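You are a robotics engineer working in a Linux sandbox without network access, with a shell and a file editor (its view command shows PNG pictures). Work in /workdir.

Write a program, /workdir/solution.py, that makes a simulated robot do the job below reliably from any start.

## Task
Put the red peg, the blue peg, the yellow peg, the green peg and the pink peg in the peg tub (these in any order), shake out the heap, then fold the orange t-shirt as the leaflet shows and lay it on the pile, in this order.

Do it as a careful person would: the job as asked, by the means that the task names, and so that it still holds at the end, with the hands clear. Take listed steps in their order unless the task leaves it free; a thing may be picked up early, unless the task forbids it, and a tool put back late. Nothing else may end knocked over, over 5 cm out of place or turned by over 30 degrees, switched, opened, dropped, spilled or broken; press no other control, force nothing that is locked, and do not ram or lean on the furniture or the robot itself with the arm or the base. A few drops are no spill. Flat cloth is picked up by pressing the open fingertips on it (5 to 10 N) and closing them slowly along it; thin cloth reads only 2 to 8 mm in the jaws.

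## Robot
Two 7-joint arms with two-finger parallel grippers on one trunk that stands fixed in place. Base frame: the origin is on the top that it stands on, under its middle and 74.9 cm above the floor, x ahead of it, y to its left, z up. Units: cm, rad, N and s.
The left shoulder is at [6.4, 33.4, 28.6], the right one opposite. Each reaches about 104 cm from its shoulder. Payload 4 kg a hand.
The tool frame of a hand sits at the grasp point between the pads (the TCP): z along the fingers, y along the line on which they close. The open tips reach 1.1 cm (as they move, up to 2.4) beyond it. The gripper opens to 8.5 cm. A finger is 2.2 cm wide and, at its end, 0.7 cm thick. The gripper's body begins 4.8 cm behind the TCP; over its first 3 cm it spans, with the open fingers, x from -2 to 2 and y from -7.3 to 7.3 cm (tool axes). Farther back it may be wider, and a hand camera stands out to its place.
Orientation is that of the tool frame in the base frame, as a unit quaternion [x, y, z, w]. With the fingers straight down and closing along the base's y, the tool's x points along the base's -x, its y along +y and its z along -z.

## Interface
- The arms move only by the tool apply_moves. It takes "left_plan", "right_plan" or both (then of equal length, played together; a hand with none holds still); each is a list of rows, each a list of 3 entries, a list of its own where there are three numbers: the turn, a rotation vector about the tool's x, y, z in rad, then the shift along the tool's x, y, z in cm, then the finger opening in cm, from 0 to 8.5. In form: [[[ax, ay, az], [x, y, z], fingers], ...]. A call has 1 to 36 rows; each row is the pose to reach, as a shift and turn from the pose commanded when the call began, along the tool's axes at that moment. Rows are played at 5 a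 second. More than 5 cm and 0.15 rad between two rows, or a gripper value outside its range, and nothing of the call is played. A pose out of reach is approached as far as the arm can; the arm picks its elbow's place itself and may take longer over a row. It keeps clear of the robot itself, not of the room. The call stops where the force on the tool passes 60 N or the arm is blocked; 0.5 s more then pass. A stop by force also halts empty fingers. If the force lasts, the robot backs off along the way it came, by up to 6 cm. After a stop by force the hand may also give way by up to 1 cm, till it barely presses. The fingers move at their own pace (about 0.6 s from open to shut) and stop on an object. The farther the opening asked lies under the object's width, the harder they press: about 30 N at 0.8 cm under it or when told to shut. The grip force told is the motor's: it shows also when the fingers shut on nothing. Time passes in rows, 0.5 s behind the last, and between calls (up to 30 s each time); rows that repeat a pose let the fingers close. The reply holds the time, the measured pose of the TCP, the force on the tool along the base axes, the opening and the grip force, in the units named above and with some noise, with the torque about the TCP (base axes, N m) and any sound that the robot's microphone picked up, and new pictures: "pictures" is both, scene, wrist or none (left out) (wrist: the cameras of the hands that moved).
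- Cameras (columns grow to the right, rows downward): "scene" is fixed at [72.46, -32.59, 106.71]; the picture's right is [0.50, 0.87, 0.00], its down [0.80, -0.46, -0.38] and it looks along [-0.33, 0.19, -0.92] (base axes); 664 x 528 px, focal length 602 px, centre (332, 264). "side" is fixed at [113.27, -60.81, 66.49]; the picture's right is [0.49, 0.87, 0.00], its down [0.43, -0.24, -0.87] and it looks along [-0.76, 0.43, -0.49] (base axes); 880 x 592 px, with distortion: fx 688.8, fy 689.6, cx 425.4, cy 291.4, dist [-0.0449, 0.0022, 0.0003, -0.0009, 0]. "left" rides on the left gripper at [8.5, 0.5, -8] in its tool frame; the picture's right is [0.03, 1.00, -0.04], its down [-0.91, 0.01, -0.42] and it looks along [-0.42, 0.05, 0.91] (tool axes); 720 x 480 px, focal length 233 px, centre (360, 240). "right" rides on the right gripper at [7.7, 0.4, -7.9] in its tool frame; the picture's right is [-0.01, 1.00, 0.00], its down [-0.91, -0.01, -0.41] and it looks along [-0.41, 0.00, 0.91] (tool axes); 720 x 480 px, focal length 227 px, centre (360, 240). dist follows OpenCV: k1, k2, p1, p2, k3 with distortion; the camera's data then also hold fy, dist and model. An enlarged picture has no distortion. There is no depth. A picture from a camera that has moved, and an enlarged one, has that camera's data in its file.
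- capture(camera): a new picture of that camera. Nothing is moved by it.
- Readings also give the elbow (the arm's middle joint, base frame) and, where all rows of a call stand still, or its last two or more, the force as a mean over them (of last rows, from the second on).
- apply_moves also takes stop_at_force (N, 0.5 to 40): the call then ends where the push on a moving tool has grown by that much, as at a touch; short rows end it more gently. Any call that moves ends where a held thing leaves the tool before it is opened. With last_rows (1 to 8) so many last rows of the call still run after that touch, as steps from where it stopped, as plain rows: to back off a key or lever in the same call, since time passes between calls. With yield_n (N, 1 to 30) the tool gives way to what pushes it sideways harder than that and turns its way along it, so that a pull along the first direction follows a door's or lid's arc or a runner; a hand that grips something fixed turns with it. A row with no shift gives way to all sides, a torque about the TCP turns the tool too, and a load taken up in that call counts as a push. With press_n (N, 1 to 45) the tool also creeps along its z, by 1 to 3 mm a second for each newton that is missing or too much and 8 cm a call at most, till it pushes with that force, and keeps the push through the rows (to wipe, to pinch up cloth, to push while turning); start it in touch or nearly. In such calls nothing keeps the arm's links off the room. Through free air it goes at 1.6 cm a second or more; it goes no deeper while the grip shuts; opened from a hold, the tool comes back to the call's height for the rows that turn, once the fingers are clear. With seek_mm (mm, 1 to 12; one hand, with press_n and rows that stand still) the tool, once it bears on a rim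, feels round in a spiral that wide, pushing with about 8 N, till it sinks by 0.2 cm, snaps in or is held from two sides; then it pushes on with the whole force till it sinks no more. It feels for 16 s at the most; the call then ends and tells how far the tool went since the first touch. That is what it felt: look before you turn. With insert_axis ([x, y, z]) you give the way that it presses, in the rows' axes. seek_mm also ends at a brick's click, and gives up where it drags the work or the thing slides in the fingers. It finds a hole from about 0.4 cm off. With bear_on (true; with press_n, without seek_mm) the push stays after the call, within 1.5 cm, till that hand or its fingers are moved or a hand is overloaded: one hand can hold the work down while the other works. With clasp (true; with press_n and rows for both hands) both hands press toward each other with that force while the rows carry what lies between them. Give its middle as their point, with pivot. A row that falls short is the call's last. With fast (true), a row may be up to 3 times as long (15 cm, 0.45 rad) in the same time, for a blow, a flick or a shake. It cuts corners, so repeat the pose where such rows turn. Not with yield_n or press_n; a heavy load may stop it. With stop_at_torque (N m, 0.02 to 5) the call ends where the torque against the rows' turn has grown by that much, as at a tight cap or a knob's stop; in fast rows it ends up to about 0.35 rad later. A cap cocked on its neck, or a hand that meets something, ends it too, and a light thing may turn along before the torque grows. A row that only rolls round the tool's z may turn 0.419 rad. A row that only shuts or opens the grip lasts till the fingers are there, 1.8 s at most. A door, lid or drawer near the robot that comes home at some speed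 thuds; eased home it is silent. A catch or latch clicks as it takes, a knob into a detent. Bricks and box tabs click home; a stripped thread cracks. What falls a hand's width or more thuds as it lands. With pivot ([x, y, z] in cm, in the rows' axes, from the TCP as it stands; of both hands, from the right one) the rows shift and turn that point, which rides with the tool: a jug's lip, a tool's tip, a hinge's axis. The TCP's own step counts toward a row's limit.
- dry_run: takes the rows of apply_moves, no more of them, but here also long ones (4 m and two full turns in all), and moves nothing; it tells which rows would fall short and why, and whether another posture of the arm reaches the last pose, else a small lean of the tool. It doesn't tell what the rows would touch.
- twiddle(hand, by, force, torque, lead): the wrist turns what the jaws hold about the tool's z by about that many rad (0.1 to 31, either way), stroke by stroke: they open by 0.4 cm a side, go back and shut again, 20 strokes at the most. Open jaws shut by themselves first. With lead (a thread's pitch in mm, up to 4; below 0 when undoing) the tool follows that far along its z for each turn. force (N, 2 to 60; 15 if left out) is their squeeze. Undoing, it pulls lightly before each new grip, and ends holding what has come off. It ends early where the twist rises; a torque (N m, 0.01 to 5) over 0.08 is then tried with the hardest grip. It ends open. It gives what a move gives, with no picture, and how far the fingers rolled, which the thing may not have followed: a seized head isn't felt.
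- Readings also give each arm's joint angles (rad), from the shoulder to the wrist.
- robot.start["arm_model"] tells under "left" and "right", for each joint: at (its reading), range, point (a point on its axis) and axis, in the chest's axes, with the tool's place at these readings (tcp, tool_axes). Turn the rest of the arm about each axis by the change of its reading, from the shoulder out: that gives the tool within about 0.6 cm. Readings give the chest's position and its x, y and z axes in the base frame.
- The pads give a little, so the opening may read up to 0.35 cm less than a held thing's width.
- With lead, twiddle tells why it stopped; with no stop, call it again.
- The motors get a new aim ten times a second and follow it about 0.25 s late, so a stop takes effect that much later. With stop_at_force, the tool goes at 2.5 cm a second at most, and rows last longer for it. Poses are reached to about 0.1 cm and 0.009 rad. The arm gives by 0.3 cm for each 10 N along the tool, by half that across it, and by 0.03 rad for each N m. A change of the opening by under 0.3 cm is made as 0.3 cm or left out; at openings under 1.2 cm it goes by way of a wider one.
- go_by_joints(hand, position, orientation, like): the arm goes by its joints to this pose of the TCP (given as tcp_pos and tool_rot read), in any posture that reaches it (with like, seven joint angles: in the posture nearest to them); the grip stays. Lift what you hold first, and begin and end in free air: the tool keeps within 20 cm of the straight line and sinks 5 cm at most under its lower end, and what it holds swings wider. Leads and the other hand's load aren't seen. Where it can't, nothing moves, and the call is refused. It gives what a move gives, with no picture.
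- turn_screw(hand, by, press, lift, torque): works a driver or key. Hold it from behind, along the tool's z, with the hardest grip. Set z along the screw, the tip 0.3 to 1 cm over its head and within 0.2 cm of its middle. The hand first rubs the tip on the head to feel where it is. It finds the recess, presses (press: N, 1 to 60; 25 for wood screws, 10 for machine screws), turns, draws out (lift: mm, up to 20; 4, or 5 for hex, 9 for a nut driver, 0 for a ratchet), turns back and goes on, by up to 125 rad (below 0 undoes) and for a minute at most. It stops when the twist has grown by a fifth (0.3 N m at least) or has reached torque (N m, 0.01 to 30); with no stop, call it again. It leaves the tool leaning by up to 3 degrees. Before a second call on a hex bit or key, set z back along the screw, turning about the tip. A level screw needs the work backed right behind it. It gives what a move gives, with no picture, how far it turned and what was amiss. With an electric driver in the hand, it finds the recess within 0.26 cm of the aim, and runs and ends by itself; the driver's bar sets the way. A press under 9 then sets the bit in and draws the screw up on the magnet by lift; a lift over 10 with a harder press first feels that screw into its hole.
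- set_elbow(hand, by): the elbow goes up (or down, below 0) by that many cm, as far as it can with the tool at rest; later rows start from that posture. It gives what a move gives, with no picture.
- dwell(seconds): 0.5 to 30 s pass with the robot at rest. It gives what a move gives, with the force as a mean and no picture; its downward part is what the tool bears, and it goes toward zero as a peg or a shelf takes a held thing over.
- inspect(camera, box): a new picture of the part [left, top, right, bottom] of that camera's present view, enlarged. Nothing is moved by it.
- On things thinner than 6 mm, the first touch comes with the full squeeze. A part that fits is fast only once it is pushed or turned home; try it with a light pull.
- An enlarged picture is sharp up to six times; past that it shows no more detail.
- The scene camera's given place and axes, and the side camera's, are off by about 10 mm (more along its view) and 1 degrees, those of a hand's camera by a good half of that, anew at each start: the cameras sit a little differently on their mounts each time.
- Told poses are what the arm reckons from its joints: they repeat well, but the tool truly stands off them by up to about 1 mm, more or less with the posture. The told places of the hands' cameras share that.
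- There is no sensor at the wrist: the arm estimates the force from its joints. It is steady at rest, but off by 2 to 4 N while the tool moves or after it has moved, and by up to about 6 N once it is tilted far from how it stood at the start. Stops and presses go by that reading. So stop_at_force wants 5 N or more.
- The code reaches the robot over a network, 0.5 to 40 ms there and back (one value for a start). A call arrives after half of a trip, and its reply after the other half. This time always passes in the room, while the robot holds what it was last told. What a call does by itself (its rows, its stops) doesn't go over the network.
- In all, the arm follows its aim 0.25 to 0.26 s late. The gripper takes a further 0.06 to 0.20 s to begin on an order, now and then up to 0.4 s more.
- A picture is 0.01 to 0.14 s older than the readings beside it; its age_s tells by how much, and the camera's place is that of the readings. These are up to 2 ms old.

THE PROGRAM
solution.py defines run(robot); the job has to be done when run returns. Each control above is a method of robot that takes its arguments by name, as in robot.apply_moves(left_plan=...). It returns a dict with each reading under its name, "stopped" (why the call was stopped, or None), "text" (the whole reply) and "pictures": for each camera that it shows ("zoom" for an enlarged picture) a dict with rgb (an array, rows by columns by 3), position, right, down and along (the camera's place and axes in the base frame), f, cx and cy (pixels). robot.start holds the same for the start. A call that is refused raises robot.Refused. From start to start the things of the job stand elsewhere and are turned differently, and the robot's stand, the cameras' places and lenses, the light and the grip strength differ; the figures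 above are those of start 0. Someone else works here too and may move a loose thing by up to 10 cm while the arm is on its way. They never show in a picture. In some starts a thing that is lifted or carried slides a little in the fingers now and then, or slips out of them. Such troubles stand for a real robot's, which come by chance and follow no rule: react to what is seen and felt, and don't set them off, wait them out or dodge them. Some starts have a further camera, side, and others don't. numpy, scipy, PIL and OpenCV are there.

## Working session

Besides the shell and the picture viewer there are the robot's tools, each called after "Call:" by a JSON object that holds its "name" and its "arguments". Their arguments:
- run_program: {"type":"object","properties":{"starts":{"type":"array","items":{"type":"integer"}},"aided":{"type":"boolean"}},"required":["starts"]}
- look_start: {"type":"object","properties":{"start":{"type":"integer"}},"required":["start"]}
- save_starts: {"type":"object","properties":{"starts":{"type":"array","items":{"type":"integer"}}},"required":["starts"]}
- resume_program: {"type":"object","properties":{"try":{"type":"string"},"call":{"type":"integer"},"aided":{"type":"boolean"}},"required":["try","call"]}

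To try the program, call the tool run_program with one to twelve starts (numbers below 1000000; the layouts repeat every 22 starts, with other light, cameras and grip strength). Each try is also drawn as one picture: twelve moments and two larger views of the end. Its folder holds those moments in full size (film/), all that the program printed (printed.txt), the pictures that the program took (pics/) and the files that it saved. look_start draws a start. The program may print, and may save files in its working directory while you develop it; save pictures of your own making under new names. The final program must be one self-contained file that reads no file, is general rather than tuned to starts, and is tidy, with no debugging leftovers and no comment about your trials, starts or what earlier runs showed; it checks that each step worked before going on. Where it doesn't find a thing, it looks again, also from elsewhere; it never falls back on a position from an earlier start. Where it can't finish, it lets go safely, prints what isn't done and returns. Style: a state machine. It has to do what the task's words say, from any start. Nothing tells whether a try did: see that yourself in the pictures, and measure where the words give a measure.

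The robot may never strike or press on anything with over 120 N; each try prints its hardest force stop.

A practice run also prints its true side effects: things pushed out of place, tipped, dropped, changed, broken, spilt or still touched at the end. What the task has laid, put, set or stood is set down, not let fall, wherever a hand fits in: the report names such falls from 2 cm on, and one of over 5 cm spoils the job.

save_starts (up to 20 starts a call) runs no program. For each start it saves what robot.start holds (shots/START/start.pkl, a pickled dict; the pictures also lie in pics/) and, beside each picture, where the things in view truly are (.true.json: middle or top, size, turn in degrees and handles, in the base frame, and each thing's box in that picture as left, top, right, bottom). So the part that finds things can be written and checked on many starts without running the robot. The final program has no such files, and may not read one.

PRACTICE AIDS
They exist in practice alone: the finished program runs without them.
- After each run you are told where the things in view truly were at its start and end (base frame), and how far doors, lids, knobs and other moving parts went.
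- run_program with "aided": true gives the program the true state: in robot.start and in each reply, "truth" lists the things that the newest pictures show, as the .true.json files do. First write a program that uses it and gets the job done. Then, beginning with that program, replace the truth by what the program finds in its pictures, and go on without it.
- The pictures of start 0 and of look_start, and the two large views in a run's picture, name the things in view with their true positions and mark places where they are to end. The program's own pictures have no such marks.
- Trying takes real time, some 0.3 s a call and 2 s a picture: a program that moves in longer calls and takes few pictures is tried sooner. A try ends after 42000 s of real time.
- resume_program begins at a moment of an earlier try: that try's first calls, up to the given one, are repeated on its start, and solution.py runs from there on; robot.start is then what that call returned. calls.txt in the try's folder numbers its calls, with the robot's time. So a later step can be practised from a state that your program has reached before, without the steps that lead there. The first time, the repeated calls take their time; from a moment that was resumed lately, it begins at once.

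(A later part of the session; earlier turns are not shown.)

```bash
cd /workdir && cat dev/src/00_head* dev/src/22_eyes* dev/src/25_room*
```

```text
"""Put the pegs in their tub, shake out the orange t-shirt, fold it and lay it on the pile.

Lengths are in cm and angles in rad, in the robot's base frame. Job, at the end of the
file, is the state machine; Arms plans and plays its moves; Room and Shirt hold what the
pictures show.
"""
import itertools
import math
from contextlib import contextmanager
from dataclasses import dataclass, replace
from functools import partial

import cv2
import numpy as np
from scipy import ndimage
from scipy.optimize import least_squares
from scipy.spatial import cKDTree
from scipy.spatial.transform import Rotation

HANDS = ("left", "right")
SIDE = {"left": 1, "right": -1}
OTHER = {"left": "right", "right": "left"}
UP = np.array([0.0, 0.0, 1.0])
deg = math.radians


class Trouble(Exception):
    """A step did not go as planned."""


def norm(v):
    return np.linalg.norm(v, axis=-1)


def unit(v):
    v = np.asarray(v, float)
    return v / np.maximum(norm(v), 1e-9)[..., None]


def along(angle):
    return np.stack([np.cos(angle), np.sin(angle)], -1)


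def angle_of(v):
    v = np.asarray(v, float)
    return np.arctan2(v[..., 1], v[..., 0])


def across(v):
    """The level direction a quarter turn to the left of v."""
    v = np.asarray(v, float)
    return np.stack([-v[..., 1], v[..., 0]], -1)


def wrap(angle, period=2 * math.pi):
    return (angle + period / 2) % period - period / 2


def over(value, limit=0.0):
    return np.maximum(value - limit, 0.0)


def xyz(xy, z):
    xy = np.asarray(xy, float)[..., :2]
    return np.concatenate([xy, np.broadcast_to(z, xy.shape[:-1])[..., None]], -1)


@dataclass
class Frame:
    """A place on the table with a direction; local points are (ahead, to the left)."""
    origin: np.ndarray
    angle: float

    @property
    def ahead(self):
        return along(self.angle)

    @property
    def left(self):
        return across(self.ahead)

    def world(self, local):
        return self.origin + np.asarray(local, float) @ np.array([self.ahead, self.left])

    def local(self, world):
        return (np.asarray(world, float) - self.origin) @ np.array([self.ahead, self.left]).T

    def near(self, other, distance=1.5, turn=deg(5)):
        return norm(self.origin - other.origin) < distance and abs(wrap(self.angle - other.angle)) < turn

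    def corners(self, size):
        return self.world(np.array([[1, 1], [1, -1], [-1, -1], [-1, 1]]) * np.asarray(size) / 2)


class Eyes:
    """The hand cameras, with what their own pictures tell of how they sit on their brackets."""

    def __init__(self, arms):
        self.arms = arms
        self.tint = dict.fromkeys(HANDS, np.zeros(3))
        self.glare = dict.fromkeys(HANDS, 0.0)
        self.error = np.zeros((2, 6))
        self.last_used = None

    def take(self, hand):
        self.last_used = hand
        picture = self.arms.call("capture", camera=hand)["pictures"][hand]
        return View(picture, hand).balanced(self.tint[hand]).corrected(self.error)

    def enlarge(self, view, points):
        """A sharper picture of the part of a view that shows the four points."""
        pixels, size = view.pixels(points), view.rgb.shape[1::-1]
        low, high = np.clip(pixels.min(0) - 8, 0, size), np.clip(pixels.max(0) + 8, 0, size)
        reply = self.arms.call("inspect", camera=view.hand, box=[int(v) for v in (*low, *high)])
        return View(reply["pictures"]["zoom"], view.hand).corrected(self.error).balanced_like(view, points)

    def balance(self, views):
        """Find the table's colour for each camera: the greenest of those that cover much of the space before the robot."""
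        space, edges = xyz(np.stack(np.mgrid[0:100, -45:50], -1), 0.0), np.arange(-0.6, 0.3, 0.01)
        for hand in HANDS:
            own = [view for view in views if view.hand == hand]
            tones = np.concatenate([view.sample(space).reshape(-1, 3) + view.tint for view in own])
            tones = tones[(tones[:, 2] > 4.1) & (tones[:, 2] < math.log(256))]
            counts = ndimage.gaussian_filter(np.histogram2d(tones[:, 0], tones[:, 1], [edges, edges])[0], 1.5)
            peaks = np.argwhere((counts == ndimage.maximum_filter(counts, 7)) & (counts >= 0.3 * counts.max()))
            self.tint[hand] = np.array([*edges[peaks[0]] + 0.005, 5.2])
            brightness = np.median([view.balanced(self.tint[hand]).tint[2] for view in own])
            self.glare[hand] = over(brightness, math.log(215))

    def calibrate(self, views):
        """Shift and turn each camera on its bracket till the rays to marks seen in two views meet."""
        marks = [view.marks() for view in views]
        pairs = [(i, j, *marks[i][0][best.queryIdx], *marks[j][0][best.trainIdx])
                 for i, j in itertools.combinations(range(len(views)), 2) if min(len(marks[i][0]), len(marks[j][0])) > 2
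                 for best, second in cv2.BFMatcher().knnMatch(marks[i][1], marks[j][1], k=2)
                 if best.distance < 0.8 * second.distance]

        def misses(error, pairs):
            for view in views:
                view.corrected(error.reshape(2, 6))
            places, axes = np.array([v.position for v in views]), np.array([v.axes for v in views])
            i, j = pairs[:, :2].astype(int).T
            a, b = np.einsum("ni,nij->nj", pairs[:, 2:5], axes[i]), np.einsum("ni,nij->nj", pairs[:, 5:], axes[j])
            base, normal = places[j] - places[i], np.cross(a, b)
            depths = np.stack([(np.cross(base, ray) * normal).sum(1) for ray in (b, a)], 1) / (norm(normal)[:, None] ** 2 + 1e-9)
            sound = (depths.min(1) > 18) & (depths.max(1) < 250) & (norm(normal) > 0.1)
            return views[0].focal * (base * unit(normal)).sum(1) / (norm(depths) + 1e-9), sound

        def residuals(error, scale):
            miss = misses(error, pairs)[0]
            return np.r_[np.sign(miss) * np.sqrt(np.log1p((miss / scale) ** 2)), error / 0.6]

        pairs = np.reshape(pairs, (-1, 8))
        miss, sound = misses(self.error, pairs)
        pairs = pairs[sound & (np.abs(miss) < 12)]
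        for scale in (3.0, 1.0, 0.4) if len(pairs) > 60 else ():
            self.error = least_squares(residuals, self.error.ravel(), args=(scale,)).x.reshape(2, 6)
        for view in views:
            view.corrected(self.error)


# ---------------------------------------------------------------- the things on the table

LEAFLET, LEAFLET_TOP, LEAFLET_RIDGE = (42.0, 19.3), 26.5, 3.7
PILE_BOARD, PILE, PILE_TOP, FULL_PILE_TOP = (26.0, 21.0), (22.9, 18.9), 5.1, 9.5
PEG_BOARD, BOARD_TOP = (32.0, 17.0), 0.9
TUB, TUB_FLOOR, TUB_TOP = (14.0, 11.0), 1.3, 4.5
PEG_LENGTH, PEG_TOP = 7.4, 1.2
# Each peg's hue, and by how much its colour stands out at the least.
PEG_COLOURS = {"red": (-3, 0.3), "pink": (27, 0.17), "blue": (130, 0.33), "green": (-148, 0.3), "yellow": (-84, 0.16)}
POSTS = ((0.0, 0.0), (6.0, 33.0), (6.0, -33.0))


def fit_rectangle(grid, inside, outside, size, angles):
    """The frame in which a rectangle best covers `inside` and is ringed by `outside`, and how well."""
    cells = np.rint(np.asarray(size)[::-1] / grid.cell / 2 - 0.5).astype(int) * 2 + 1
    wider = cells + 2 * round(2.0 / grid.cell)
    maps = np.dstack([inside, outside]).astype(np.float32)
    fits = []
    for angle in angles:
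        turn = cv2.getRotationMatrix2D(tuple(grid.middle[::-1]), -math.degrees(angle - grid.frame.angle), 1)
        turned = cv2.warpAffine(maps, turn, grid.shape[::-1])
        core, whole = (cv2.boxFilter(turned, -1, tuple(map(int, n)), normalize=False, borderType=cv2.BORDER_CONSTANT)
                       for n in (cells, wider))
        score = core[..., 0] / cells.prod() + 0.5 * (whole - core)[..., 1] / (wider.prod() - cells.prod())
        best = np.argwhere(score >= score.max() - 1e-3)
        best = best[norm(best - best[0]) * grid.cell < 4].mean(0)
        fits.append((Frame(Frame(grid.frame.origin, angle).world((best - grid.middle) * grid.cell), angle),
                     score.max() / 1.5))
    return max(fits, key=lambda fit: fit[1])


class Room:
    """The table and what stands on it."""

    def __init__(self):
        self.grid = Grid(Frame(np.array([45.0, 0.0]), 0.0), (190, 190), 1.0)
        self.table = -0.4
        self.top = np.ones(self.grid.shape, bool)
        self.bare = self.top
        self.leaflet = self.pile = self.board = self.tub = self.heap = None
        self.supposed = {}
        self.update()

    def survey(self, views):
        """Find the table's top, and each thing by the patch of the top that it hides in every view."""
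        grid = self.grid

        def share(test, height):
            tones = [view.sample(xyz(grid.xy, self.table + height)) for view in views]
            return sum(test(t) * is_lit(t) for t in tones) / np.maximum(sum(is_lit(t) for t in tones), 1)

        green = share(is_table, 0.0)
        parts = grid.blobs(grid.opened(green > 0.55, 2.0), 150)
        if not parts:
            return False
        joined = grid.blobs((grid.depth(np.any(parts, 0)) > -7) | grid.opened(green > 0.2, 2.0), 150)[0]
        self.top = grid.box(*grid.rectangle(np.any(parts, 0) & joined))
        self.bare = grid.opened(green > 0, 1.5) & self.top
        hidden = self.top & ~self.bare
        orange = hidden & (share(lambda tones: redness(tones) > 0.3, 2.0) > 0.7)
        heaps = grid.blobs(orange_cells(grid, share(redness, 2.0) * orange), 60)
        self.heap = grid.xy[heaps[0]].mean(0) if heaps else None
        pale, heap = share(is_pale, 3.5), heaps[0] if heaps else 0
        looks = {PEG_BOARD: 1 - 0.25 * pale, PILE_BOARD: 0.75 + 0.25 * pale, LEAFLET: 0.75 + 0.25 * pale}

        def explain(left, sizes):
            choices = [(0.0, {})]
            for size in sizes:
                frame, score = fit_rectangle(grid, left * looks[size], self.bare, size, np.radians(np.arange(0, 180, 4)))
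                if score > 0.6:
                    rest, frames = explain(left * ~grid.box(frame, size), sizes - {size})
                    choices.append((score + rest, {size: frame, **frames}))
            return max(choices, key=lambda choice: choice[0])

        self.board, self.pile, self.leaflet = map(explain(hidden * (1 - 0.5 * heap), set(looks))[1].get, looks)
        if self.leaflet and heaps:
            self.leaflet = self._fit_leaflet(views)
        self.tub = self.board
        self.update()
        return all(thing is not None for thing in (self.leaflet, self.pile, self.board, self.heap))

    def _fit_leaflet(self, views):
        """The frame, facing the heap, in which the table shows just outside the leaflet's edges and not within them."""
        edges = []
        for grown in (-0.5, 1.0):
            half = np.divide(LEAFLET, 2) + grown
            gable = np.array([(0, -half[1], 0), (0, LEAFLET_RIDGE, LEAFLET_TOP + grown), (0, half[1], 0)])
            near, far = (gable + (end * half[0], 0, self.table) for end in (-1, 1))
            edges.extend(np.linspace(np.r_[near, near[:2], far[:2]], np.r_[far, near[1:], far[1:]], 12).reshape(-1, 3))
        edges, weights = np.array(edges), np.repeat([1.0, -1.0], len(edges) // 2)
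        best = replace(self.leaflet, angle=self.leaflet.angle + math.pi * (self.leaflet.local(self.heap)[1] > 0))
        for step in (2.0, 0.6):
            frames = [Frame(best.world((u * step, v * step)), best.angle + deg(1.5 * turn * step))
                      for u, v, turn in itertools.product(range(-4, 5), range(-4, 5), range(-2, 3))]
            points = np.array([xyz(frame.world(edges[:, :2]), edges[:, 2]) for frame in frames])
            best = frames[np.argmin(sum(is_table(view.sample(points)) @ weights for view in views)
                                    + [0.1 * norm(frame.origin - self.leaflet.origin) for frame in frames])]
        return best

    @contextmanager
    def as_if(self, **frames):
        """Plan as if the pile, the board or the tub stood in these frames, or were not there where one is None."""
        before, self.supposed = self.supposed, {**self.supposed, **frames}
        self.update()
        try:
            yield
        finally:
            self.supposed = before
            self.update()

    def update(self):
        """Work out the heights of things, the distances from them and the space left for cloth."""
        grid = self.grid
        pile, board, tub = (self.supposed.get(name, getattr(self, name)) for name in ("pile", "board", "tub"))
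        self.floor = np.zeros(grid.shape)
        if board:
            self.floor[grid.box(board, PEG_BOARD)] = BOARD_TOP
        self.heights = np.zeros(grid.shape)
        if pile:
            self.heights[grid.box(pile, PILE_BOARD)] = BOARD_TOP
            self.heights[grid.box(pile, PILE)] = FULL_PILE_TOP
        if tub:
            self.heights[grid.box(tub, TUB)] = TUB_TOP
        if self.leaflet:
            side, half = self.leaflet.local(grid.xy)[..., 1], LEAFLET[1] / 2 + 1
            roof = np.interp(side, [-half, LEAFLET_RIDGE - 1, LEAFLET_RIDGE + 1, half], [1, LEAFLET_TOP, LEAFLET_TOP, 1])
            self.heights = np.where(grid.box(self.leaflet, np.add(LEAFLET, 1)), roof, self.heights)
        posts = np.min([norm(grid.xy - post) for post in POSTS], 0)
        self.clear = np.minimum(grid.depth(self.heights == 0), posts - 6.0)
        self.inland = grid.depth(self.top)
        self.levels = np.array([h for h in np.arange(2.0, LEAFLET_TOP + 1, 2.5) if (self.heights >= h).any()])
        self.gaps = np.dstack([np.zeros(grid.shape + (0,))] + [over(grid.depth(self.heights < h), 0.5) for h in self.levels])

    def distance(self, points):
        """How far points are from the things on the table and from the trunk."""
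        rise = over(points[..., 2:] - self.table - self.levels)
        things = np.hypot(self.grid.at(self.gaps, points), rise).min(-1, initial=99.0)
        return np.minimum(things, norm(points[..., :2]) - np.where(points[..., 2] < 14, 5.5, 3.5))

    def surface(self, xy):
        """The height of what cloth would lie on at these places."""
        tops = ((self.board, PEG_BOARD, BOARD_TOP), (self.pile, PILE_BOARD, BOARD_TOP), (self.pile, PILE, PILE_TOP))
        return self.table + np.max([top * (np.abs(frame.local(xy)) < np.add(size, 0.4) / 2).all(-1) for frame, size, top in tops], 0)

    def highest(self, xy, within):
        """The height of the tallest thing near any of these places."""
        near = self.grid.at(self.gaps, xy).reshape(-1, len(self.levels) or 1).min(0, initial=99.0) < within
        return self.table + max([0.0, *self.levels[near[:len(self.levels)]]])


def find_pile(view, room, near):
    """The pile's frame, pointing to its collar; None if it does not show."""
    def cream_patches(grid):
        tones = view.sample(xyz(grid.xy, room.table + PILE_TOP - 0.8))
        cream = is_pale(tones) & (tones[..., 2] > -0.25) & room.grid.at(room.inland > -6, grid.xy)
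        return tones, cream, grid.blobs(grid.opened(grid.closed(cream, 0.5), 3.0), 200)

    wide, fits = Grid(near, (90, 90), 0.5), []
    taken = wide.box(room.leaflet, LEAFLET) | wide.box(room.board, PEG_BOARD)
    for patch in cream_patches(wide)[2]:
        grid = Grid(Frame(wide.xy[patch].mean(0), 0.0), (44, 44), 0.25)
        tones, cream, _ = cream_patches(grid)
        cream &= norm(tones[..., :2] - np.nanmedian(tones[wide.at(patch, grid.xy)], 0)[:2]) < 0.06
        frame = grid.frame
        for turns in (np.arange(-90, 90, 6), np.arange(-4, 5)):
            frame, score = fit_rectangle(grid, cream, ~cream, np.subtract(PILE, 1.2), frame.angle + np.radians(turns))
        shade = cv2.morphologyEx(cv2.GaussianBlur(np.nan_to_num(tones[..., 2]), (0, 0), 1.5), cv2.MORPH_BLACKHAT,
                                 np.ones((17, 17), np.uint8))
        if score > 0.75 and wide.area(patch) < 750 and wide.area(patch & taken) < 100:
            fits.append((score, max((replace(frame, angle=frame.angle + a) for a in (0, math.pi)),
                                    key=lambda f: shade[grid.box(replace(f, origin=f.world((6.5, 0))), (7, 11))].mean())))
    return max(fits, key=lambda fit: fit[0], default=(0, None))[1]


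def find_tub(view, room):
    """The tub's frame, along its longer side; None if it does not show."""
    grid = Grid(room.tub, (46, 46), 0.2)
    tones = view.sample(xyz(grid.xy, room.table + TUB_TOP))
    wood = ~is_table(tones) & is_lit(tones) & grid.box(room.board, PEG_BOARD) & ~grid.box(room.tub, TUB)
    if grid.area(wood) < 20:
        return None
    steel = is_pale(tones) & is_lit(tones) & (tones[..., 1] > np.percentile(tones[wood, 1], 30) + 0.11)
    steel = ndimage.binary_fill_holes(grid.closed(grid.opened(steel, 0.25), 0.8))
    unsure = ~steel & (~is_lit(tones) | (hue_and_strength(tones)[1] > 0.45))
    frame = room.tub
    for turns in (np.arange(-90, 90, 6), np.arange(-4, 5)):
        frame, score = fit_rectangle(grid, steel + 0.6 * unsure, ~steel, TUB, frame.angle + np.radians(turns))
    return frame if score > 0.8 else None


def find_board(view, room, frame):
    """The peg board's frame, which is about the given one; None if it does not show."""
    for cell, size, turns in ((0.5, (76, 76), np.arange(-90, 90, 5)), (0.2, (44, 30), np.arange(-4, 4.1, 0.5))):
        grid = Grid(frame, size, cell)
        tones = view.sample(xyz(grid.xy, room.table + BOARD_TOP))
        wood = grid.closed(grid.opened((tones[..., 0] > 0.06) & (tones[..., 2] > -0.45), 0.5), 1.0)
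        wood &= ~grid.box(room.leaflet, LEAFLET) & ~grid.box(room.pile, PILE_BOARD)
        unsure = is_pale(tones) | ~room.grid.at(room.top, grid.xy)
        frame, score = fit_rectangle(grid, wood * (1 - 0.15 * unsure), ~wood | unsure, PEG_BOARD, frame.angle + np.radians(turns))
    return frame if score > 0.75 else None


@dataclass
class Peg:
    colour: str
    frame: Frame
    foot: float
    length: float


def find_pegs(view, room, grid):
    """The best match outside the tub for each peg: a narrow patch that has more of its colour than what is round it."""
    tones = view.sample(xyz(grid.xy, room.table + 1.3))
    colours = np.nan_to_num(tones[..., :2] - WHITE).astype(np.float32)
    usable = (tones[..., 2] + np.maximum(over(tones[..., 0]), tones[..., 1]) > -0.75) & (room.grid.at(room.inland, grid.xy) > -2)
    usable &= ~grid.box(room.leaflet, LEAFLET) & ~grid.box(room.tub, TUB) & (norm(grid.xy - room.heap) > 14)
    wood = colours[usable & grid.box(room.board, PEG_BOARD)]
    wood = np.median(wood, 0) if len(wood) * grid.cell ** 2 > 40 else np.zeros(2)
    disc = cv2.getStructuringElement(cv2.MORPH_ELLIPSE, (round(1.8 / grid.cell) * 2 + 1,) * 2)
    found = []
    for colour, (hue, least) in PEG_COLOURS.items():
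        rise = cv2.morphologyEx(over(colours @ along(deg(hue)), over(wood @ along(deg(hue)))), cv2.MORPH_TOPHAT, disc)
        rise *= usable & (unit(colours) @ along(deg(hue)) > 0.7)
        for patch in grid.blobs(grid.closed(rise > 0.6 * least, 0.4), 2.5):
            peak = np.percentile(rise[patch], 85)
            blob = grid.blobs(grid.closed(patch & (rise > 0.45 * peak), 0.4), 0)[0]
            frame, size = grid.rectangle(blob)
            tone = np.median(colours[patch & (rise >= peak)], 0)
            off = abs(wrap(angle_of(tone) - deg(hue)))
            fits = 3.5 < size[0] < 9.8 and 0.8 < size[1] < 3.6 and room.grid.at(room.top, frame.origin)
            if fits and peak > least and off < deg(30):
                spread = grid.xy[blob] - grid.xy[blob].mean(0)
                frame.angle = float(angle_of(np.linalg.eigh(spread.T @ spread)[1][:, 1]))
                frame.origin = frame.world((0, frame.local(grid.xy[grid.convex(blob)].mean(0))[1]))
                levels = room.surface(frame.world([(-3, 0), (0, 0), (3, 0)]))
                foot = float(max(levels[1], levels[::2].mean()))
                scale = (view.position[2] - foot - 0.6 * PEG_TOP) / (view.position[2] - room.table - 1.3)
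                frame.origin = view.position[:2] + (frame.origin - view.position[:2]) * scale
                doubt = abs(size[0] - PEG_LENGTH) + 5 * off + 2 * abs(math.log(norm(tone) / (0.42 if colour == "pink" else 0.75)))
                found.append((doubt, Peg(colour, frame, foot, size[0])))
    pegs = {}
    for _, peg in sorted(found, key=lambda match: match[0]):
        if peg.colour not in pegs and all((np.abs(p.frame.local(peg.frame.origin)) > (3, 1)).any() for p in pegs.values()):
            pegs[peg.colour] = peg
    return pegs


def peg_grip(peg, others, room):
    """Where along a peg to grip it, how wide, and from what level, so that the fingers come down on nothing else."""
    grips = []
    for shift, opening in itertools.product(np.arange(-3.0, 3.1, 0.75), (4.0, 3.0)):
        beside = np.linspace(0.9, opening / 2 + 1.0, 4)
        fingers = peg.frame.world(list(itertools.product(shift + np.array([-1.4, 0, 1.4]), np.r_[beside, -beside])))
        level = max(peg.foot, room.surface(fingers).max())
        things = [(room.tub, TUB)] + [(other.frame, (PEG_LENGTH, 1.9)) for other in others]
        blocked = sum((np.abs(frame.local(fingers)) < np.divide(size, 2)).all(-1).sum() for frame, size in things)
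        blocked += 3 * over(10.5, norm(peg.frame.world((shift, 0)) - POSTS).min())
        grips.append((4 * (level - peg.foot) + 0.5 * abs(shift) + 0.6 * (opening < 4) + 0.7 * blocked, shift, opening, level))
    return min(grips)[1:]
```

```bash
cd /workdir && cat dev/src/10_arms*
```

```text
# ---------------------------------------------------------------- the arms

SHOULDER = {hand: np.array([6.0, 33.0 * SIDE[hand], 28.6]) for hand in HANDS}
REST = {hand: np.array([42.0, 44.0 * SIDE[hand], 36.0]) for hand in HANDS}
UPPER_ARM, FOREARM, WRIST_TO_TCP = 42.1, 31.4, 31.0
UNDOABLE = 30.0

# The longest step and turn of a row; the last of these needs fast rows.
GENTLE, STEADY, BRISK = (2.5, 0.12), (4.2, 0.13), (9.0, 0.3)

# How far each ball of the hand and of the arm may stand off its place, as the arm picks its elbow's place itself.
SWAY = np.array([0, 0, 0, 0.5, 1.0] + [0] * 8 + [1.5, 2.5, 3.2, 3.5, 3.2, 2.5, 1.5])


def hand_balls(grip):
    """Balls (x, y, z, radius) that enclose the hand, in its tool frame; the first five lie on its axis."""
    finger, knuckle = grip / 2 + 0.4, 3.0 + grip / 4
    return np.array([(0, 0, -3, 1.5), (0, 0, -11, 4.5), (0, 0, -17, 4.2), (0, 0, -24, 4.5), (0, 0, -31, 5.2),
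                     (0, finger, -1, 1.0), (0, -finger, -1, 1.0), (0, knuckle, -5.5, 2.3), (0, -knuckle, -5.5, 2.3),
                     (8.5, 0, -8.5, 2.6), (-3.9, 0, -11, 2.3), (6, 2.3, -17.5, 3), (6, -2.3, -17.5, 3)], float)


def tip_offset(axes, grip):
    """From the TCP to the point between the fingertips that is level with their lowest edge."""
    beyond = np.sqrt(5.715 ** 2 - (np.asarray(grip) / 2 - 0.55) ** 2) - 3.27
    lower = np.abs(axes[..., 2, 1]) * (0.6 + np.asarray(grip) / 2)
    return axes[..., 2] * beyond[..., None] - axes[..., 0] * np.clip(5 * axes[..., 2:, 0], -1, 1) - lower[..., None] * UP


def tool_axes(heading, lean):
    """The camera's side faces `heading`; then the fingertips swing out from straight down by `lean`."""
    turn = Rotation.from_rotvec(xyz(-across(lean), 0.0)) * Rotation.from_rotvec(np.asarray(heading)[..., None] * UP)
    return turn.as_matrix() * [1, -1, -1]


def tool_of(poses):
    """The TCP and tool axes of poses, which are (fingertip x, y, z, heading, lean x, lean y, grip)."""
    axes = tool_axes(poses[..., 3], poses[..., 4:6])
    return poses[..., :3] - tip_offset(axes, poses[..., 6]), axes


def azimuth(hand, point):
    return angle_of(np.asarray(point)[..., :2] - SHOULDER[hand][:2])


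def raised_elbow(hand, wrist):
    """The centre of the circle that the elbow can swing round, and the elbow at its highest."""
    span = np.clip(norm(wrist - SHOULDER[hand]), 12.0, UPPER_ARM + FOREARM - 0.05)[..., None]
    line = unit(wrist - SHOULDER[hand])
    foot = (UPPER_ARM ** 2 - FOREARM ** 2 + span ** 2) / (2 * span)
    centre = SHOULDER[hand] + foot * line
    return centre, centre + np.sqrt(UPPER_ARM ** 2 - foot ** 2) * unit(UP - line * line[..., 2:])


def strain(hand, points):
    """A quick measure of how awkward places are for a hand's fingertips."""
    radius = norm(points[..., :2] - SHOULDER[hand][:2])
    upright, leaning = (np.sqrt(over(72.0 ** 2 - (points[..., 2] + 33.4 * math.cos(lean) - 28.6) ** 2))
                        + 33.4 * math.sin(lean) for lean in (deg(10), deg(60)))
    far = 2.0 * (over(radius, upright) / (leaning - upright)) ** 2 + 3.0 * over(radius, leaning - 1)
    near = (over(28.0, radius) / 8) ** 3 + (over(17.0, norm(points[..., :2])) / 4) ** 2
    return far + near + over(15.0, norm(points[..., :2] - SHOULDER[OTHER[hand]][:2]))


def pair_strain(left, right):
    """The same for both hands, with the cost of arms that come close or cross."""
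    gaps = []
    for hand, own, other in (("left", left, right), ("right", right, left)):
        arm, offset = own[..., :2] - SHOULDER[hand][:2], other[..., :2] - SHOULDER[hand][:2]
        beside = -SIDE[hand] * (across(unit(arm)) * offset).sum(-1)
        gaps.append(np.where((unit(arm) * offset).sum(-1) < norm(arm), beside, norm(offset - arm)))
    return strain("left", left) + strain("right", right) + (over(11.0, np.minimum(*gaps)) / 7) ** 2


@dataclass
class Way:
    """A point of a path for the fingertips; the planner picks how the hand is turned there."""
    at: np.ndarray
    grip: float = 0.0
    jaws: float = None          # if given, the jaws close level, along this direction
    slack: float = 0.0          # or up to this far off it
    tilt: float = deg(50)       # and the hand tilts about that line by no more than this
    cant: float = 0.0           # how far the jaws may be out of level
    pitch: float = 0.0          # the tilt about the jaws' line from which `tilt` counts
    scoop: np.ndarray = 0.0     # the lean from which `cant` counts
    lean: np.ndarray = None     # if given, the lean that would be best
    beside: tuple = None        # if given, the frame, size and height of a thing that stands close by
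    turn: float = 0.0           # how far what is held has turned since the last point
    rigid: float = 0.0          # how much it matters that the hand neither twists nor pitches against what it holds
    sees: np.ndarray = None     # if given, `at` is a place for the camera, which has to see these points


class Stances:
    """Poses of a hand, with the room they need and their cost; with `most`, only so many of the cheapest."""

    def __init__(self, hand, poses, cost, room, most=None):
        tcp, axes = tool_of(poses)
        shoulder, wrist = SHOULDER[hand], tcp - WRIST_TO_TCP * axes[..., 2]
        elbow = raised_elbow(hand, wrist)[1]
        on_hand = hand_balls(poses[:, 6].max())
        on_arm = [wrist + f * (elbow - wrist) for f in (0.25, 0.5, 0.75, 1.0)]
        on_arm += [elbow + f * (shoulder - elbow) for f in (0.2, 0.4, 0.6)]
        balls = np.concatenate([tcp[:, None] + on_hand[:, :3] @ axes.transpose(0, 2, 1), np.stack(on_arm, 1)], 1)
        self.radii = np.array([*on_hand[:, 3], 4.6, 4.6, 4.8, 6.0, 5.0, 5.0, 5.0])
        cost = cost + self._joint_cost(shoulder, elbow, wrist, axes) + 0.5 * norm(poses[:, 4:6])
        keep = cost < cost.min() + (25 if most else np.inf)
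        cost, poses, balls = cost[keep], poses[keep], balls[keep]
        bulky = self.radii > 2
        columns = np.min([np.hypot(norm(balls[:, :13, :2] - s[:2]), over(balls[:, :13, 2], 33.0)) - 2.5 * (s is not shoulder)
                          for s in SHOULDER.values()], 0) - np.where(balls[:, :13, 2] > 20, 6.0, 4.6)
        spare = room.distance(balls) - self.radii
        cost += 3.0 * over(1.5, spare)[:, bulky].sum(1) + 0.3 * over(4.0, spare[:, bulky].min(1))
        cost += 1.2 * over(5.5, spare[:, 13:].min(1))
        cost += 6.0 * over(self.radii + 0.5, balls[..., 2] - room.table)[:, bulky].sum(1)
        cost += 3.0 * over(self.radii[:13] + 1.5, columns).sum(1)
        keep = np.argsort(cost)[:most] if most else slice(None)
        self.poses, self.cost, self.balls = poses[keep], cost[keep], balls[keep]

    @staticmethod
    def _joint_cost(shoulder, elbow, wrist, axes):
        span, forearm = norm(wrist - shoulder), unit(wrist - elbow)
        outward = unit(xyz(wrist - shoulder, 0.0))
        pitch = np.arcsin((unit(elbow - shoulder) * outward).sum(-1))
        hinge = np.cross(forearm, axes[..., 2])
        bend = np.arccos(np.clip((forearm * axes[..., 2]).sum(-1), -1, 1))
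        droop = np.arcsin(np.clip((hinge * np.cross(UP, outward)).sum(-1), -1, 1))
        roll = np.arccos(np.clip(-(unit(hinge) * axes[..., 1]).sum(-1), -1, 1))
        return (12 * over(span, 72.0) + 0.05 * over(span, 62.0) + 12 * over(26.0, span) + 1.5 * over(deg(10), pitch)
                + 40 * over(bend, deg(110)) + 12 * over(deg(18), droop) + 20 * over(roll, deg(145)) + 0.04 * roll ** 2)

    def gaps_to(self, other, choice, slim):
        """The gaps to one pose of the other arm; a slim arm has nothing standing off its axis."""
        use = np.r_[0:5, 13:20] if slim else np.arange(20)
        balls, radii = other.balls[choice, use], (other.radii + SWAY)[use]
        flat = self.balls.reshape(-1, 3)
        apart = np.sqrt(over((flat ** 2).sum(1)[:, None] + (balls ** 2).sum(1) - 2 * flat @ balls.T))
        return ((apart - radii).min(1).reshape(len(self.poses), -1) - self.radii - SWAY).min(1)

    def gaps(self, other):
        """The gaps to the other arm, pose by pose."""
        apart = norm(self.balls[:, :, None] - other.balls[:, None])
        return (apart - (self.radii + SWAY)[:, None] - other.radii - SWAY).min((1, 2))


class Arms:
    """Plans and plays the moves of both arms."""

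    def __init__(self, robot, room):
        self.robot, self.room, self.now = robot, room, robot.start
        self.grip = {hand: min(8.5, self.opening(hand)) for hand in HANDS}
        self.meetings = 0
        self.pressing = {}      # the commanded axes of hands that give under a press
        self.mount = {}
        for hand in HANDS:
            picture = robot.start["pictures"].get(hand) or robot.capture(camera=hand)["pictures"][hand]
            tcp, axes = self.tool(hand)
            self.mount[hand] = ((picture["position"] - tcp) @ axes,
                                np.array([picture["right"], picture["down"], picture["along"]]) @ axes,
                                np.array([picture["cx"], picture["cy"]]) / picture["f"])

    def tool(self, hand):
        return np.array(self.now[hand + "_tcp_pos"]), Rotation.from_quat(self.now[hand + "_tool_rot"]).as_matrix()

    def pose(self, hand):
        tcp, axes = self.tool(hand)
        tip = tcp + tip_offset(axes, self.grip[hand])
        lean = unit(axes[:2, 2]) * math.acos(min(1.0, -axes[2, 2]))
        upright = Rotation.from_rotvec(xyz(across(lean), 0.0)).apply(axes[:, 0])
        heading = azimuth(hand, tip) + wrap(angle_of(upright) - azimuth(hand, tip))
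        return np.array([*tip, heading, *lean, self.grip[hand]])

    def tip(self, hand):
        return self.pose(hand)[:3]

    def opening(self, hand):
        return float(self.now[hand + "_opening"])

    def force(self, hand):
        return np.array(self.now[hand + "_wrist_force"])

    def call(self, control, **arguments):
        try:
            reply = getattr(self.robot, control)(**arguments)
        except self.robot.Refused as refusal:
            raise Trouble(f"{control} was refused: {refusal}") from refusal
        if "left_tcp_pos" in reply:
            self.now, self.pressing = reply, {}
        return reply

    # ---- planning

    def nearness(self, gap):
        """The cost of a gap between the arms; it grows each time that they have been in each other's way."""
        return 6.0 * over(1.2, gap) + (0.25 + 0.5 * min(self.meetings, 3)) * over(4.5, gap)

    def stances(self, hand, way):
        facing = azimuth(hand, way.at)
        if way.jaws is None:
            turn, out, side = (np.radians(a).ravel() for a in np.meshgrid(
                np.arange(-150, 151, 15), (-45, -30, -15, 0, 12, 24, 36, 48, 60, 70), (-32, -14, 0, 14, 32)))
            heading = round(facing / deg(15)) * deg(15) + turn
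            lean, cost = out[:, None] * along(facing) + side[:, None] * across(along(facing)), 0 * turn
        else:
            off, flip, out, side = (a.ravel() for a in np.meshgrid(
                np.linspace(-way.slack, way.slack, 1 + 2 * math.ceil(way.slack / deg(15) - 0.01)), (-1, 0, 1),
                np.linspace(-way.tilt, way.tilt, 1 + 2 * math.ceil(way.tilt / deg(7))),
                np.linspace(-way.cant, way.cant, 1 + 2 * math.ceil(way.cant / deg(8)))))
            heading = facing + wrap(way.jaws + math.pi / 2 + off - facing, math.pi) + flip * math.pi
            lean = (way.pitch + out[:, None]) * along(heading) + side[:, None] * across(along(heading)) + way.scoop
            cost = 4 * off ** 2 + 99 * (np.abs(heading - facing) > deg(165))
            cost += out ** 2 + 20 * side ** 2 if way.lean is None else 0
        if way.lean is not None:
            cost += 2.5 * norm(lean - way.lean) ** 2
        if way.beside:
            (frame, size, top), axes, balls = way.beside, tool_axes(heading, lean), hand_balls(way.grip)
            points = way.at + balls[:, :3] @ axes.transpose(0, 2, 1) - tip_offset(axes, way.grip)[:, None]
            outside = xyz(np.abs(frame.local(points[..., :2])) - np.divide(size, 2), points[..., 2] - way.at[2] - top)
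            cost += 4 * over(balls[:, 3], norm(over(outside))).sum(1)
        tips = np.tile(np.asarray(way.at, float), (len(heading), 1))
        if way.sees is not None:
            shifts = np.repeat([-24.0, -16.0, -8.0, 0.0, 10.0], len(heading))
            heading, lean = np.tile(heading, 5), np.tile(lean, (5, 1))
            tips, cost = self._viewpoints(hand, way, way.at + shifts[:, None] * xyz(along(facing), 0.0), heading, lean)
            cost += 0.1 * np.abs(shifts)
        keep = cost < cost.min() + 12
        poses = np.column_stack([tips, heading, lean, np.full(len(tips), way.grip)])
        return Stances(hand, poses[keep], cost[keep], self.room, 450)

    def _viewpoints(self, hand, way, cameras, heading, lean):
        """The fingertips' places for these places of the camera, and the cost of what it would miss."""
        offset, camera_axes, half_field = self.mount[hand]
        axes = tool_axes(heading, lean)
        rays = unit(way.sees - cameras[:, None]) @ axes
        seen = rays @ camera_axes.T
        outside = over(np.abs(np.arctan2(seen[..., :2], seen[..., 2:])), np.arctan(half_field) - 0.05).sum(-1)
        covered = over(np.arctan2(-rays[..., 0], rays[..., 2]), math.atan2(offset[0] - 1.8, 2.5 - offset[2]))
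        return cameras - axes @ offset + tip_offset(axes, way.grip), 25 * (outside + covered).max(1)

    def plan(self, ways, from_here=True):
        """The cheapest poses through each hand's ways, and the cost of the worst point and of the whole.

        For a way that is None, the hand stays as it stands now.
        """
        count = len(next(iter(ways.values())))
        stances, steps = {}, {}
        for hand in HANDS if from_here else ways:
            path = [None] * from_here + ways.get(hand, [None] * count)
            still = Stances(hand, self.pose(hand)[None], 0.0, self.room)
            still.cost[:] = 0
            known = {key: self.stances(hand, way) if way else still for key, way in {id(way): way for way in path}.items()}
            stances[hand] = [known[id(way)] for way in path]
            steps[hand] = [self._step_cost(a.poses, b.poses, *((way.turn, way.rigid) if a is not b and way else ()))
                           for a, b, way in zip(stances[hand], stances[hand][1:], path[1:])]
        extra = {hand: [0.0] * len(stances[hand]) for hand in stances}
        chosen = {hand: self._cheapest(stances[hand], steps[hand], extra[hand]) for hand in stances}
        for slim, hand in itertools.product((True, False), HANDS) if len(stances) == 2 else ():
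            extra[hand] = [self.nearness(own.gaps_to(other, choice, slim)) for own, other, choice
                           in zip(stances[hand], stances[OTHER[hand]], chosen[OTHER[hand]][0])]
            chosen[hand] = self._cheapest(stances[hand], steps[hand], extra[hand])
        worst = max((stance.cost + more)[choice] for hand in stances for stance, more, choice
                    in list(zip(stances[hand], extra[hand], chosen[hand][0]))[-count:])
        poses = {hand: np.array([s.poses[c] for s, c in zip(stances[hand], chosen[hand][0])])[-count:] for hand in ways}
        return poses, worst, sum(total for _, total in chosen.values())

    @staticmethod
    def _step_cost(before, after, turn=0.0, rigid=0.0):
        before, after = before.astype(np.float32), after.astype(np.float32)
        twist = np.abs(after[None, :, 3] - before[:, None, 3] - np.float32(turn))
        swing = np.hypot(after[None, :, 4] - before[:, None, 4], after[None, :, 5] - before[:, None, 5])
        stiff = 1.5 if max(before[0, 6], after[0, 6]) < 2 else 0.15
        short = 1 + 20 * math.exp(-norm(after[0, :3] - before[0, :3]) / 3)
        first, second = ((poses[:, 4:6] * along(poses[:, 3])).sum(1) for poses in (before, after))
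        wrench = twist + np.abs(second - first[:, None])
        return short * (stiff * twist + 0.3 * swing) + 0.2 * twist ** 2 + 0.6 * swing ** 2 + rigid * wrench

    @staticmethod
    def _cheapest(stances, steps, extra):
        total, back = stances[0].cost + extra[0], []
        for stance, step, more in zip(stances[1:], steps, extra[1:]):
            through = total[:, None].astype(np.float32) + step
            back.append(through.argmin(0))
            total = through.min(0) + stance.cost + more
        choices = [int(total.argmin())]
        for pointers in reversed(back):
            choices.insert(0, int(pointers[choices[0]]))
        return choices, float(total.min())

    def cost(self, ways):
        return self.plan(ways, from_here=False)[2]

    def route(self, ways, then):
        """Poses through the ways from which those in `then` can follow, and the cost of the worst point.

        More points are put in where the straight way between two poses is worse than either.
        """
        more = max(map(len, then.values()), default=0)
        for _ in range(3):
            count = len(next(iter(ways.values())))
            poses, worst, _ = self.plan({hand: path + then.get(hand, path[-1:] * more) for hand, path in ways.items()})
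            paths = {hand: np.vstack([self.pose(hand), *poses.get(hand, [self.pose(hand)] * count)[:count]]) for hand in HANDS}
            left, right = (Stances(hand, np.linspace(path[:-1], path[1:], 7).reshape(-1, 7), 0.0, self.room)
                           for hand, path in paths.items())
            cost = (np.maximum(left.cost, right.cost) + self.nearness(left.gaps(right))).reshape(7, count)
            excess = cost.max(0) - np.maximum(cost[0], cost[-1])
            if excess.max() < 2:
                break
            ways = {hand: list(path) for hand, path in ways.items()}
            for k, (hand, path) in itertools.product(np.flatnonzero(excess >= 2)[::-1], ways.items()):
                way = path[k] and replace(path[k], turn=path[k].turn / 2)
                path[k:k + 1] = [way and Way(paths[hand][k:k + 2, :3].mean(0), way.grip, turn=way.turn, rigid=way.rigid), way]
        return {hand: paths[hand][1:] for hand in ways}, max(worst, excess.max())

    # ---- moving

    def play(self, poses, pace=STEADY, hold=0, **options):
        """Go through the poses; returns whether a touch that was asked for ended the move."""
        paths = {hand: [self.pose(hand)] for hand in poses}
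        for goals in zip(*poses.values()):
            stretches = [(path[-1], goal) for path, goal in zip(paths.values(), goals)]
            landing = pace[0] > 5 and any(goal[2] < min(start[2] - 1, self.room.table + 10) for start, goal in stretches)
            rows = next((n for n in range(1, 60) if all(self._within(hand, np.linspace(*stretch, n + 1), STEADY if landing else pace)
                                                        for hand, stretch in zip(paths, stretches))), 60)
            for path, stretch in zip(paths.values(), stretches):
                path.extend(np.linspace(*stretch, rows + 1)[1:])
        paths = {hand: np.array(path[1:] + path[-1:] * hold) for hand, path in paths.items()}
        if pace[0] > 5:
            options["fast"] = True
        done, setbacks = 0, 0
        while done < len(next(iter(paths.values()))):
            part = {hand: path[done:done + 36] for hand, path in paths.items()}
            gives = bool(self.pressing) or "press_n" in options
            reply = self.call("apply_moves", pictures="none", **options,
                              **{hand + "_plan": self._rows(hand, path) for hand, path in part.items()})
            self.grip.update({hand: float(path[-1, 6]) for hand, path in part.items()})
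            slipped = "left the tool" in (reply["stopped"] or "")
            if reply["stopped"] and not slipped:
                if "stop_at_force" in options:
                    return True
                raise Trouble(f"a move was stopped: {reply['stopped']}")
            if "fast" in options and not slipped and self._misses(part)[-1] > 0.6:
                self.call("dwell", seconds=0.5)
            misses = self._misses(part)
            if not slipped and (misses[-1] < 1.5 or gives):
                self.pressing = {hand: tool_of(path[-1])[1] for hand, path in part.items() if "press_n" in options}
                done += 36
                continue
            if slipped and any(self.opening(hand) < self.grip[hand] + 0.08 for hand in part if self.grip[hand] < 2):
                raise Trouble("what was held left the fingers")
            blocked = max(norm(self.force(hand)) for hand in part) > 12
            if blocked or setbacks > 2 or not (slipped or any([self.raise_elbow(hand) for hand in part])):
                self.meetings += "other arm" in reply["text"]
                raise Trouble("a move fell short")
            done, setbacks = done + int(misses.argmin()), setbacks + 1
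        return False

    def _misses(self, paths):
        """How far the hands are from each row of their paths."""
        return np.max([norm((path - self.pose(hand))[:, :6] * [1, 1, 1, 0, 5, 5]) for hand, path in paths.items()], 0)

    @staticmethod
    def _within(hand, path, pace):
        """Whether these rows keep to a pace, and ask no more of the shoulder and the elbow than they can follow."""
        tcp, axes = tool_of(path)
        turns = Rotation.from_matrix(axes[:-1].transpose(0, 2, 1) @ axes[1:]).magnitude()
        wrist = tcp - WRIST_TO_TCP * axes[..., 2]
        forearm = unit(wrist - raised_elbow(hand, wrist)[1])
        return (norm(np.diff(path[:, :3], axis=0)).max() <= pace[0] and norm(np.diff(tcp, axis=0)).max() <= pace[0] + 0.6
                and turns.max() <= pace[1] and norm(np.diff(forearm, axis=0)).max() <= max(0.16, pace[1] - 0.14)
                and np.abs(wrap(np.diff(azimuth(hand, wrist)))).max() <= 0.24)

    def _rows(self, hand, path):
        origin, start = self.tool(hand)
        start = self.pressing.get(hand, start)
        tcp, axes = tool_of(path)
        turns, shifts = Rotation.from_matrix(start.T @ axes).as_rotvec(), (tcp - origin) @ start
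        return [[t.tolist(), s.tolist(), float(g)] for t, s, g in zip(turns, shifts, np.clip(path[:, 6], 0, 8.5))]

    def nudge(self, shifts, grip=None, **options):
        """Shift hands from where they are, through one offset or several, without turning them."""
        poses = {}
        for hand, offsets in shifts.items():
            poses[hand] = self.pose(hand) + np.pad(np.atleast_2d(offsets).astype(float), ((0, 0), (0, 4)))
            poses[hand][:, 6] = self.grip[hand] if grip is None else grip
        return self.play(poses, **options)

    def go(self, ways, then=None, **options):
        """Go through the ways, in poses from which the ways in `then` can follow."""
        return self.follow(*self.route(ways, then or {}), **options)

    def follow(self, poses, worst, **options):
        if worst > UNDOABLE:
            raise Trouble("the arms can't get there")
        return self.play(poses, **options)

    def travel(self, goals, clearance, then=None):
        """Take the hands over everything to their goals, at once or in turn; a hand without one goes to its rest."""
        goals = dict(goals)
        for hand in HANDS:
            if hand not in goals and norm(self.tip(hand) - REST[hand]) > 2:
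                goals[hand] = Way(REST[hand], max(self.grip[hand], 3.0))
        if not goals:
            return
        count = 1 + math.ceil(max(norm((goal.at - self.tip(hand))[:2]) for hand, goal in goals.items()) / 16)
        arcs = {hand: self._arc(hand, goal, clearance, count) for hand, goal in goals.items()}
        poses, worst = self.route(arcs, then or {})
        for first in HANDS if len(goals) == 2 and worst > 3 else ():
            ahead, behind = arcs[first], arcs[OTHER[first]]
            in_turn = self.route({first: ahead + ahead[-1:] * len(behind), OTHER[first]: [None] * len(ahead) + behind}, then or {})
            if in_turn[1] < worst - 1:
                poses, worst = in_turn
        self.follow(poses, worst, pace=BRISK)
        for hand in goals:
            self.raise_elbow(hand)
            wound = abs(self.now[hand + "_joint angles"][0] + SIDE[hand] * azimuth(hand, self.tip(hand))) > 1.7
            if wound and self.tip(hand)[2] > self.room.table + 8:
                self.unwind(hand, self.pose(hand)[:6])

    def _arc(self, hand, goal, clearance, count):
        """Ways round the shoulder to a goal, each high enough for the stretches before and after it."""
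        end = goal.at if goal.sees is None else self.stances(hand, goal).poses[0, :3]
        ends = [(azimuth(hand, p), max(20.0, norm(p[:2] - SHOULDER[hand][:2])), p[2]) for p in (self.tip(hand), end)]
        fine = np.linspace(*ends, 8 * count - 7)
        track = SHOULDER[hand][:2] + along(fine[:, 0]) * fine[:, 1:2]
        return [Way(xyz(track[k], max(fine[k, 2], self.room.highest(track[max(k - 8, 0):k + 9], 5.0) + 6.0,
                                      self.room.table + clearance)), goal.grip) for k in range(0, len(fine), 8)] + [goal]

    def rise(self, height):
        """Open both hands and take them up to at least that height, and toward the middle of their reach."""
        shifts = {}
        for hand in HANDS:
            tip = self.tip(hand)
            climb, radius = over(height, tip[2]), norm(tip[:2] - SHOULDER[hand][:2])
            back = xyz(along(azimuth(hand, tip)), 0.0) * np.clip(48 - radius, -0.8 * climb, 0.4 * climb)
            shifts[hand] = [min(climb, 5.0) * UP + 0.1 * back, climb * UP + back]
        self.nudge(shifts, grip=4.0)

    def part(self):
        """Take each hand a little up and, where there is room, away from the other arm."""
        poses = {}
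        for hand in HANDS:
            outward = SIDE[hand] * across(along(azimuth(hand, self.tip(hand))))
            choices = self.pose(hand) + [[*(step * outward), 3, 0, 0, 0, 0] for step in (6, 3, 0)]
            poses[hand] = Stances(hand, choices, np.arange(3.0), self.room, 1).poses
        self.play(poses)

    def swivel(self, hand):
        """How far the elbow has drifted from its highest place."""
        tcp, axes = self.tool(hand)
        return norm(raised_elbow(hand, tcp - WRIST_TO_TCP * axes[:, 2])[1] - self.now[hand + "_elbow"])

    def raise_elbow(self, hand):
        drifted = self.swivel(hand) > 8.5
        if drifted:
            self.call("set_elbow", hand=hand, by=20)
        return drifted

    def unwind(self, hand, pose):
        """Go by the joints to a pose high over the table, elbow up and wrist unwound."""
        tcp, axes = tool_of(np.array([*pose, self.grip[hand]]))
        self.call("go_by_joints", hand=hand, position=tcp.tolist(), orientation=Rotation.from_matrix(axes).as_quat().tolist(),
                  like=[float(-SIDE[hand] * azimuth(hand, tcp)), 0.4, 0.0, 1.5, 0.0, 1.2, 0.0])
```

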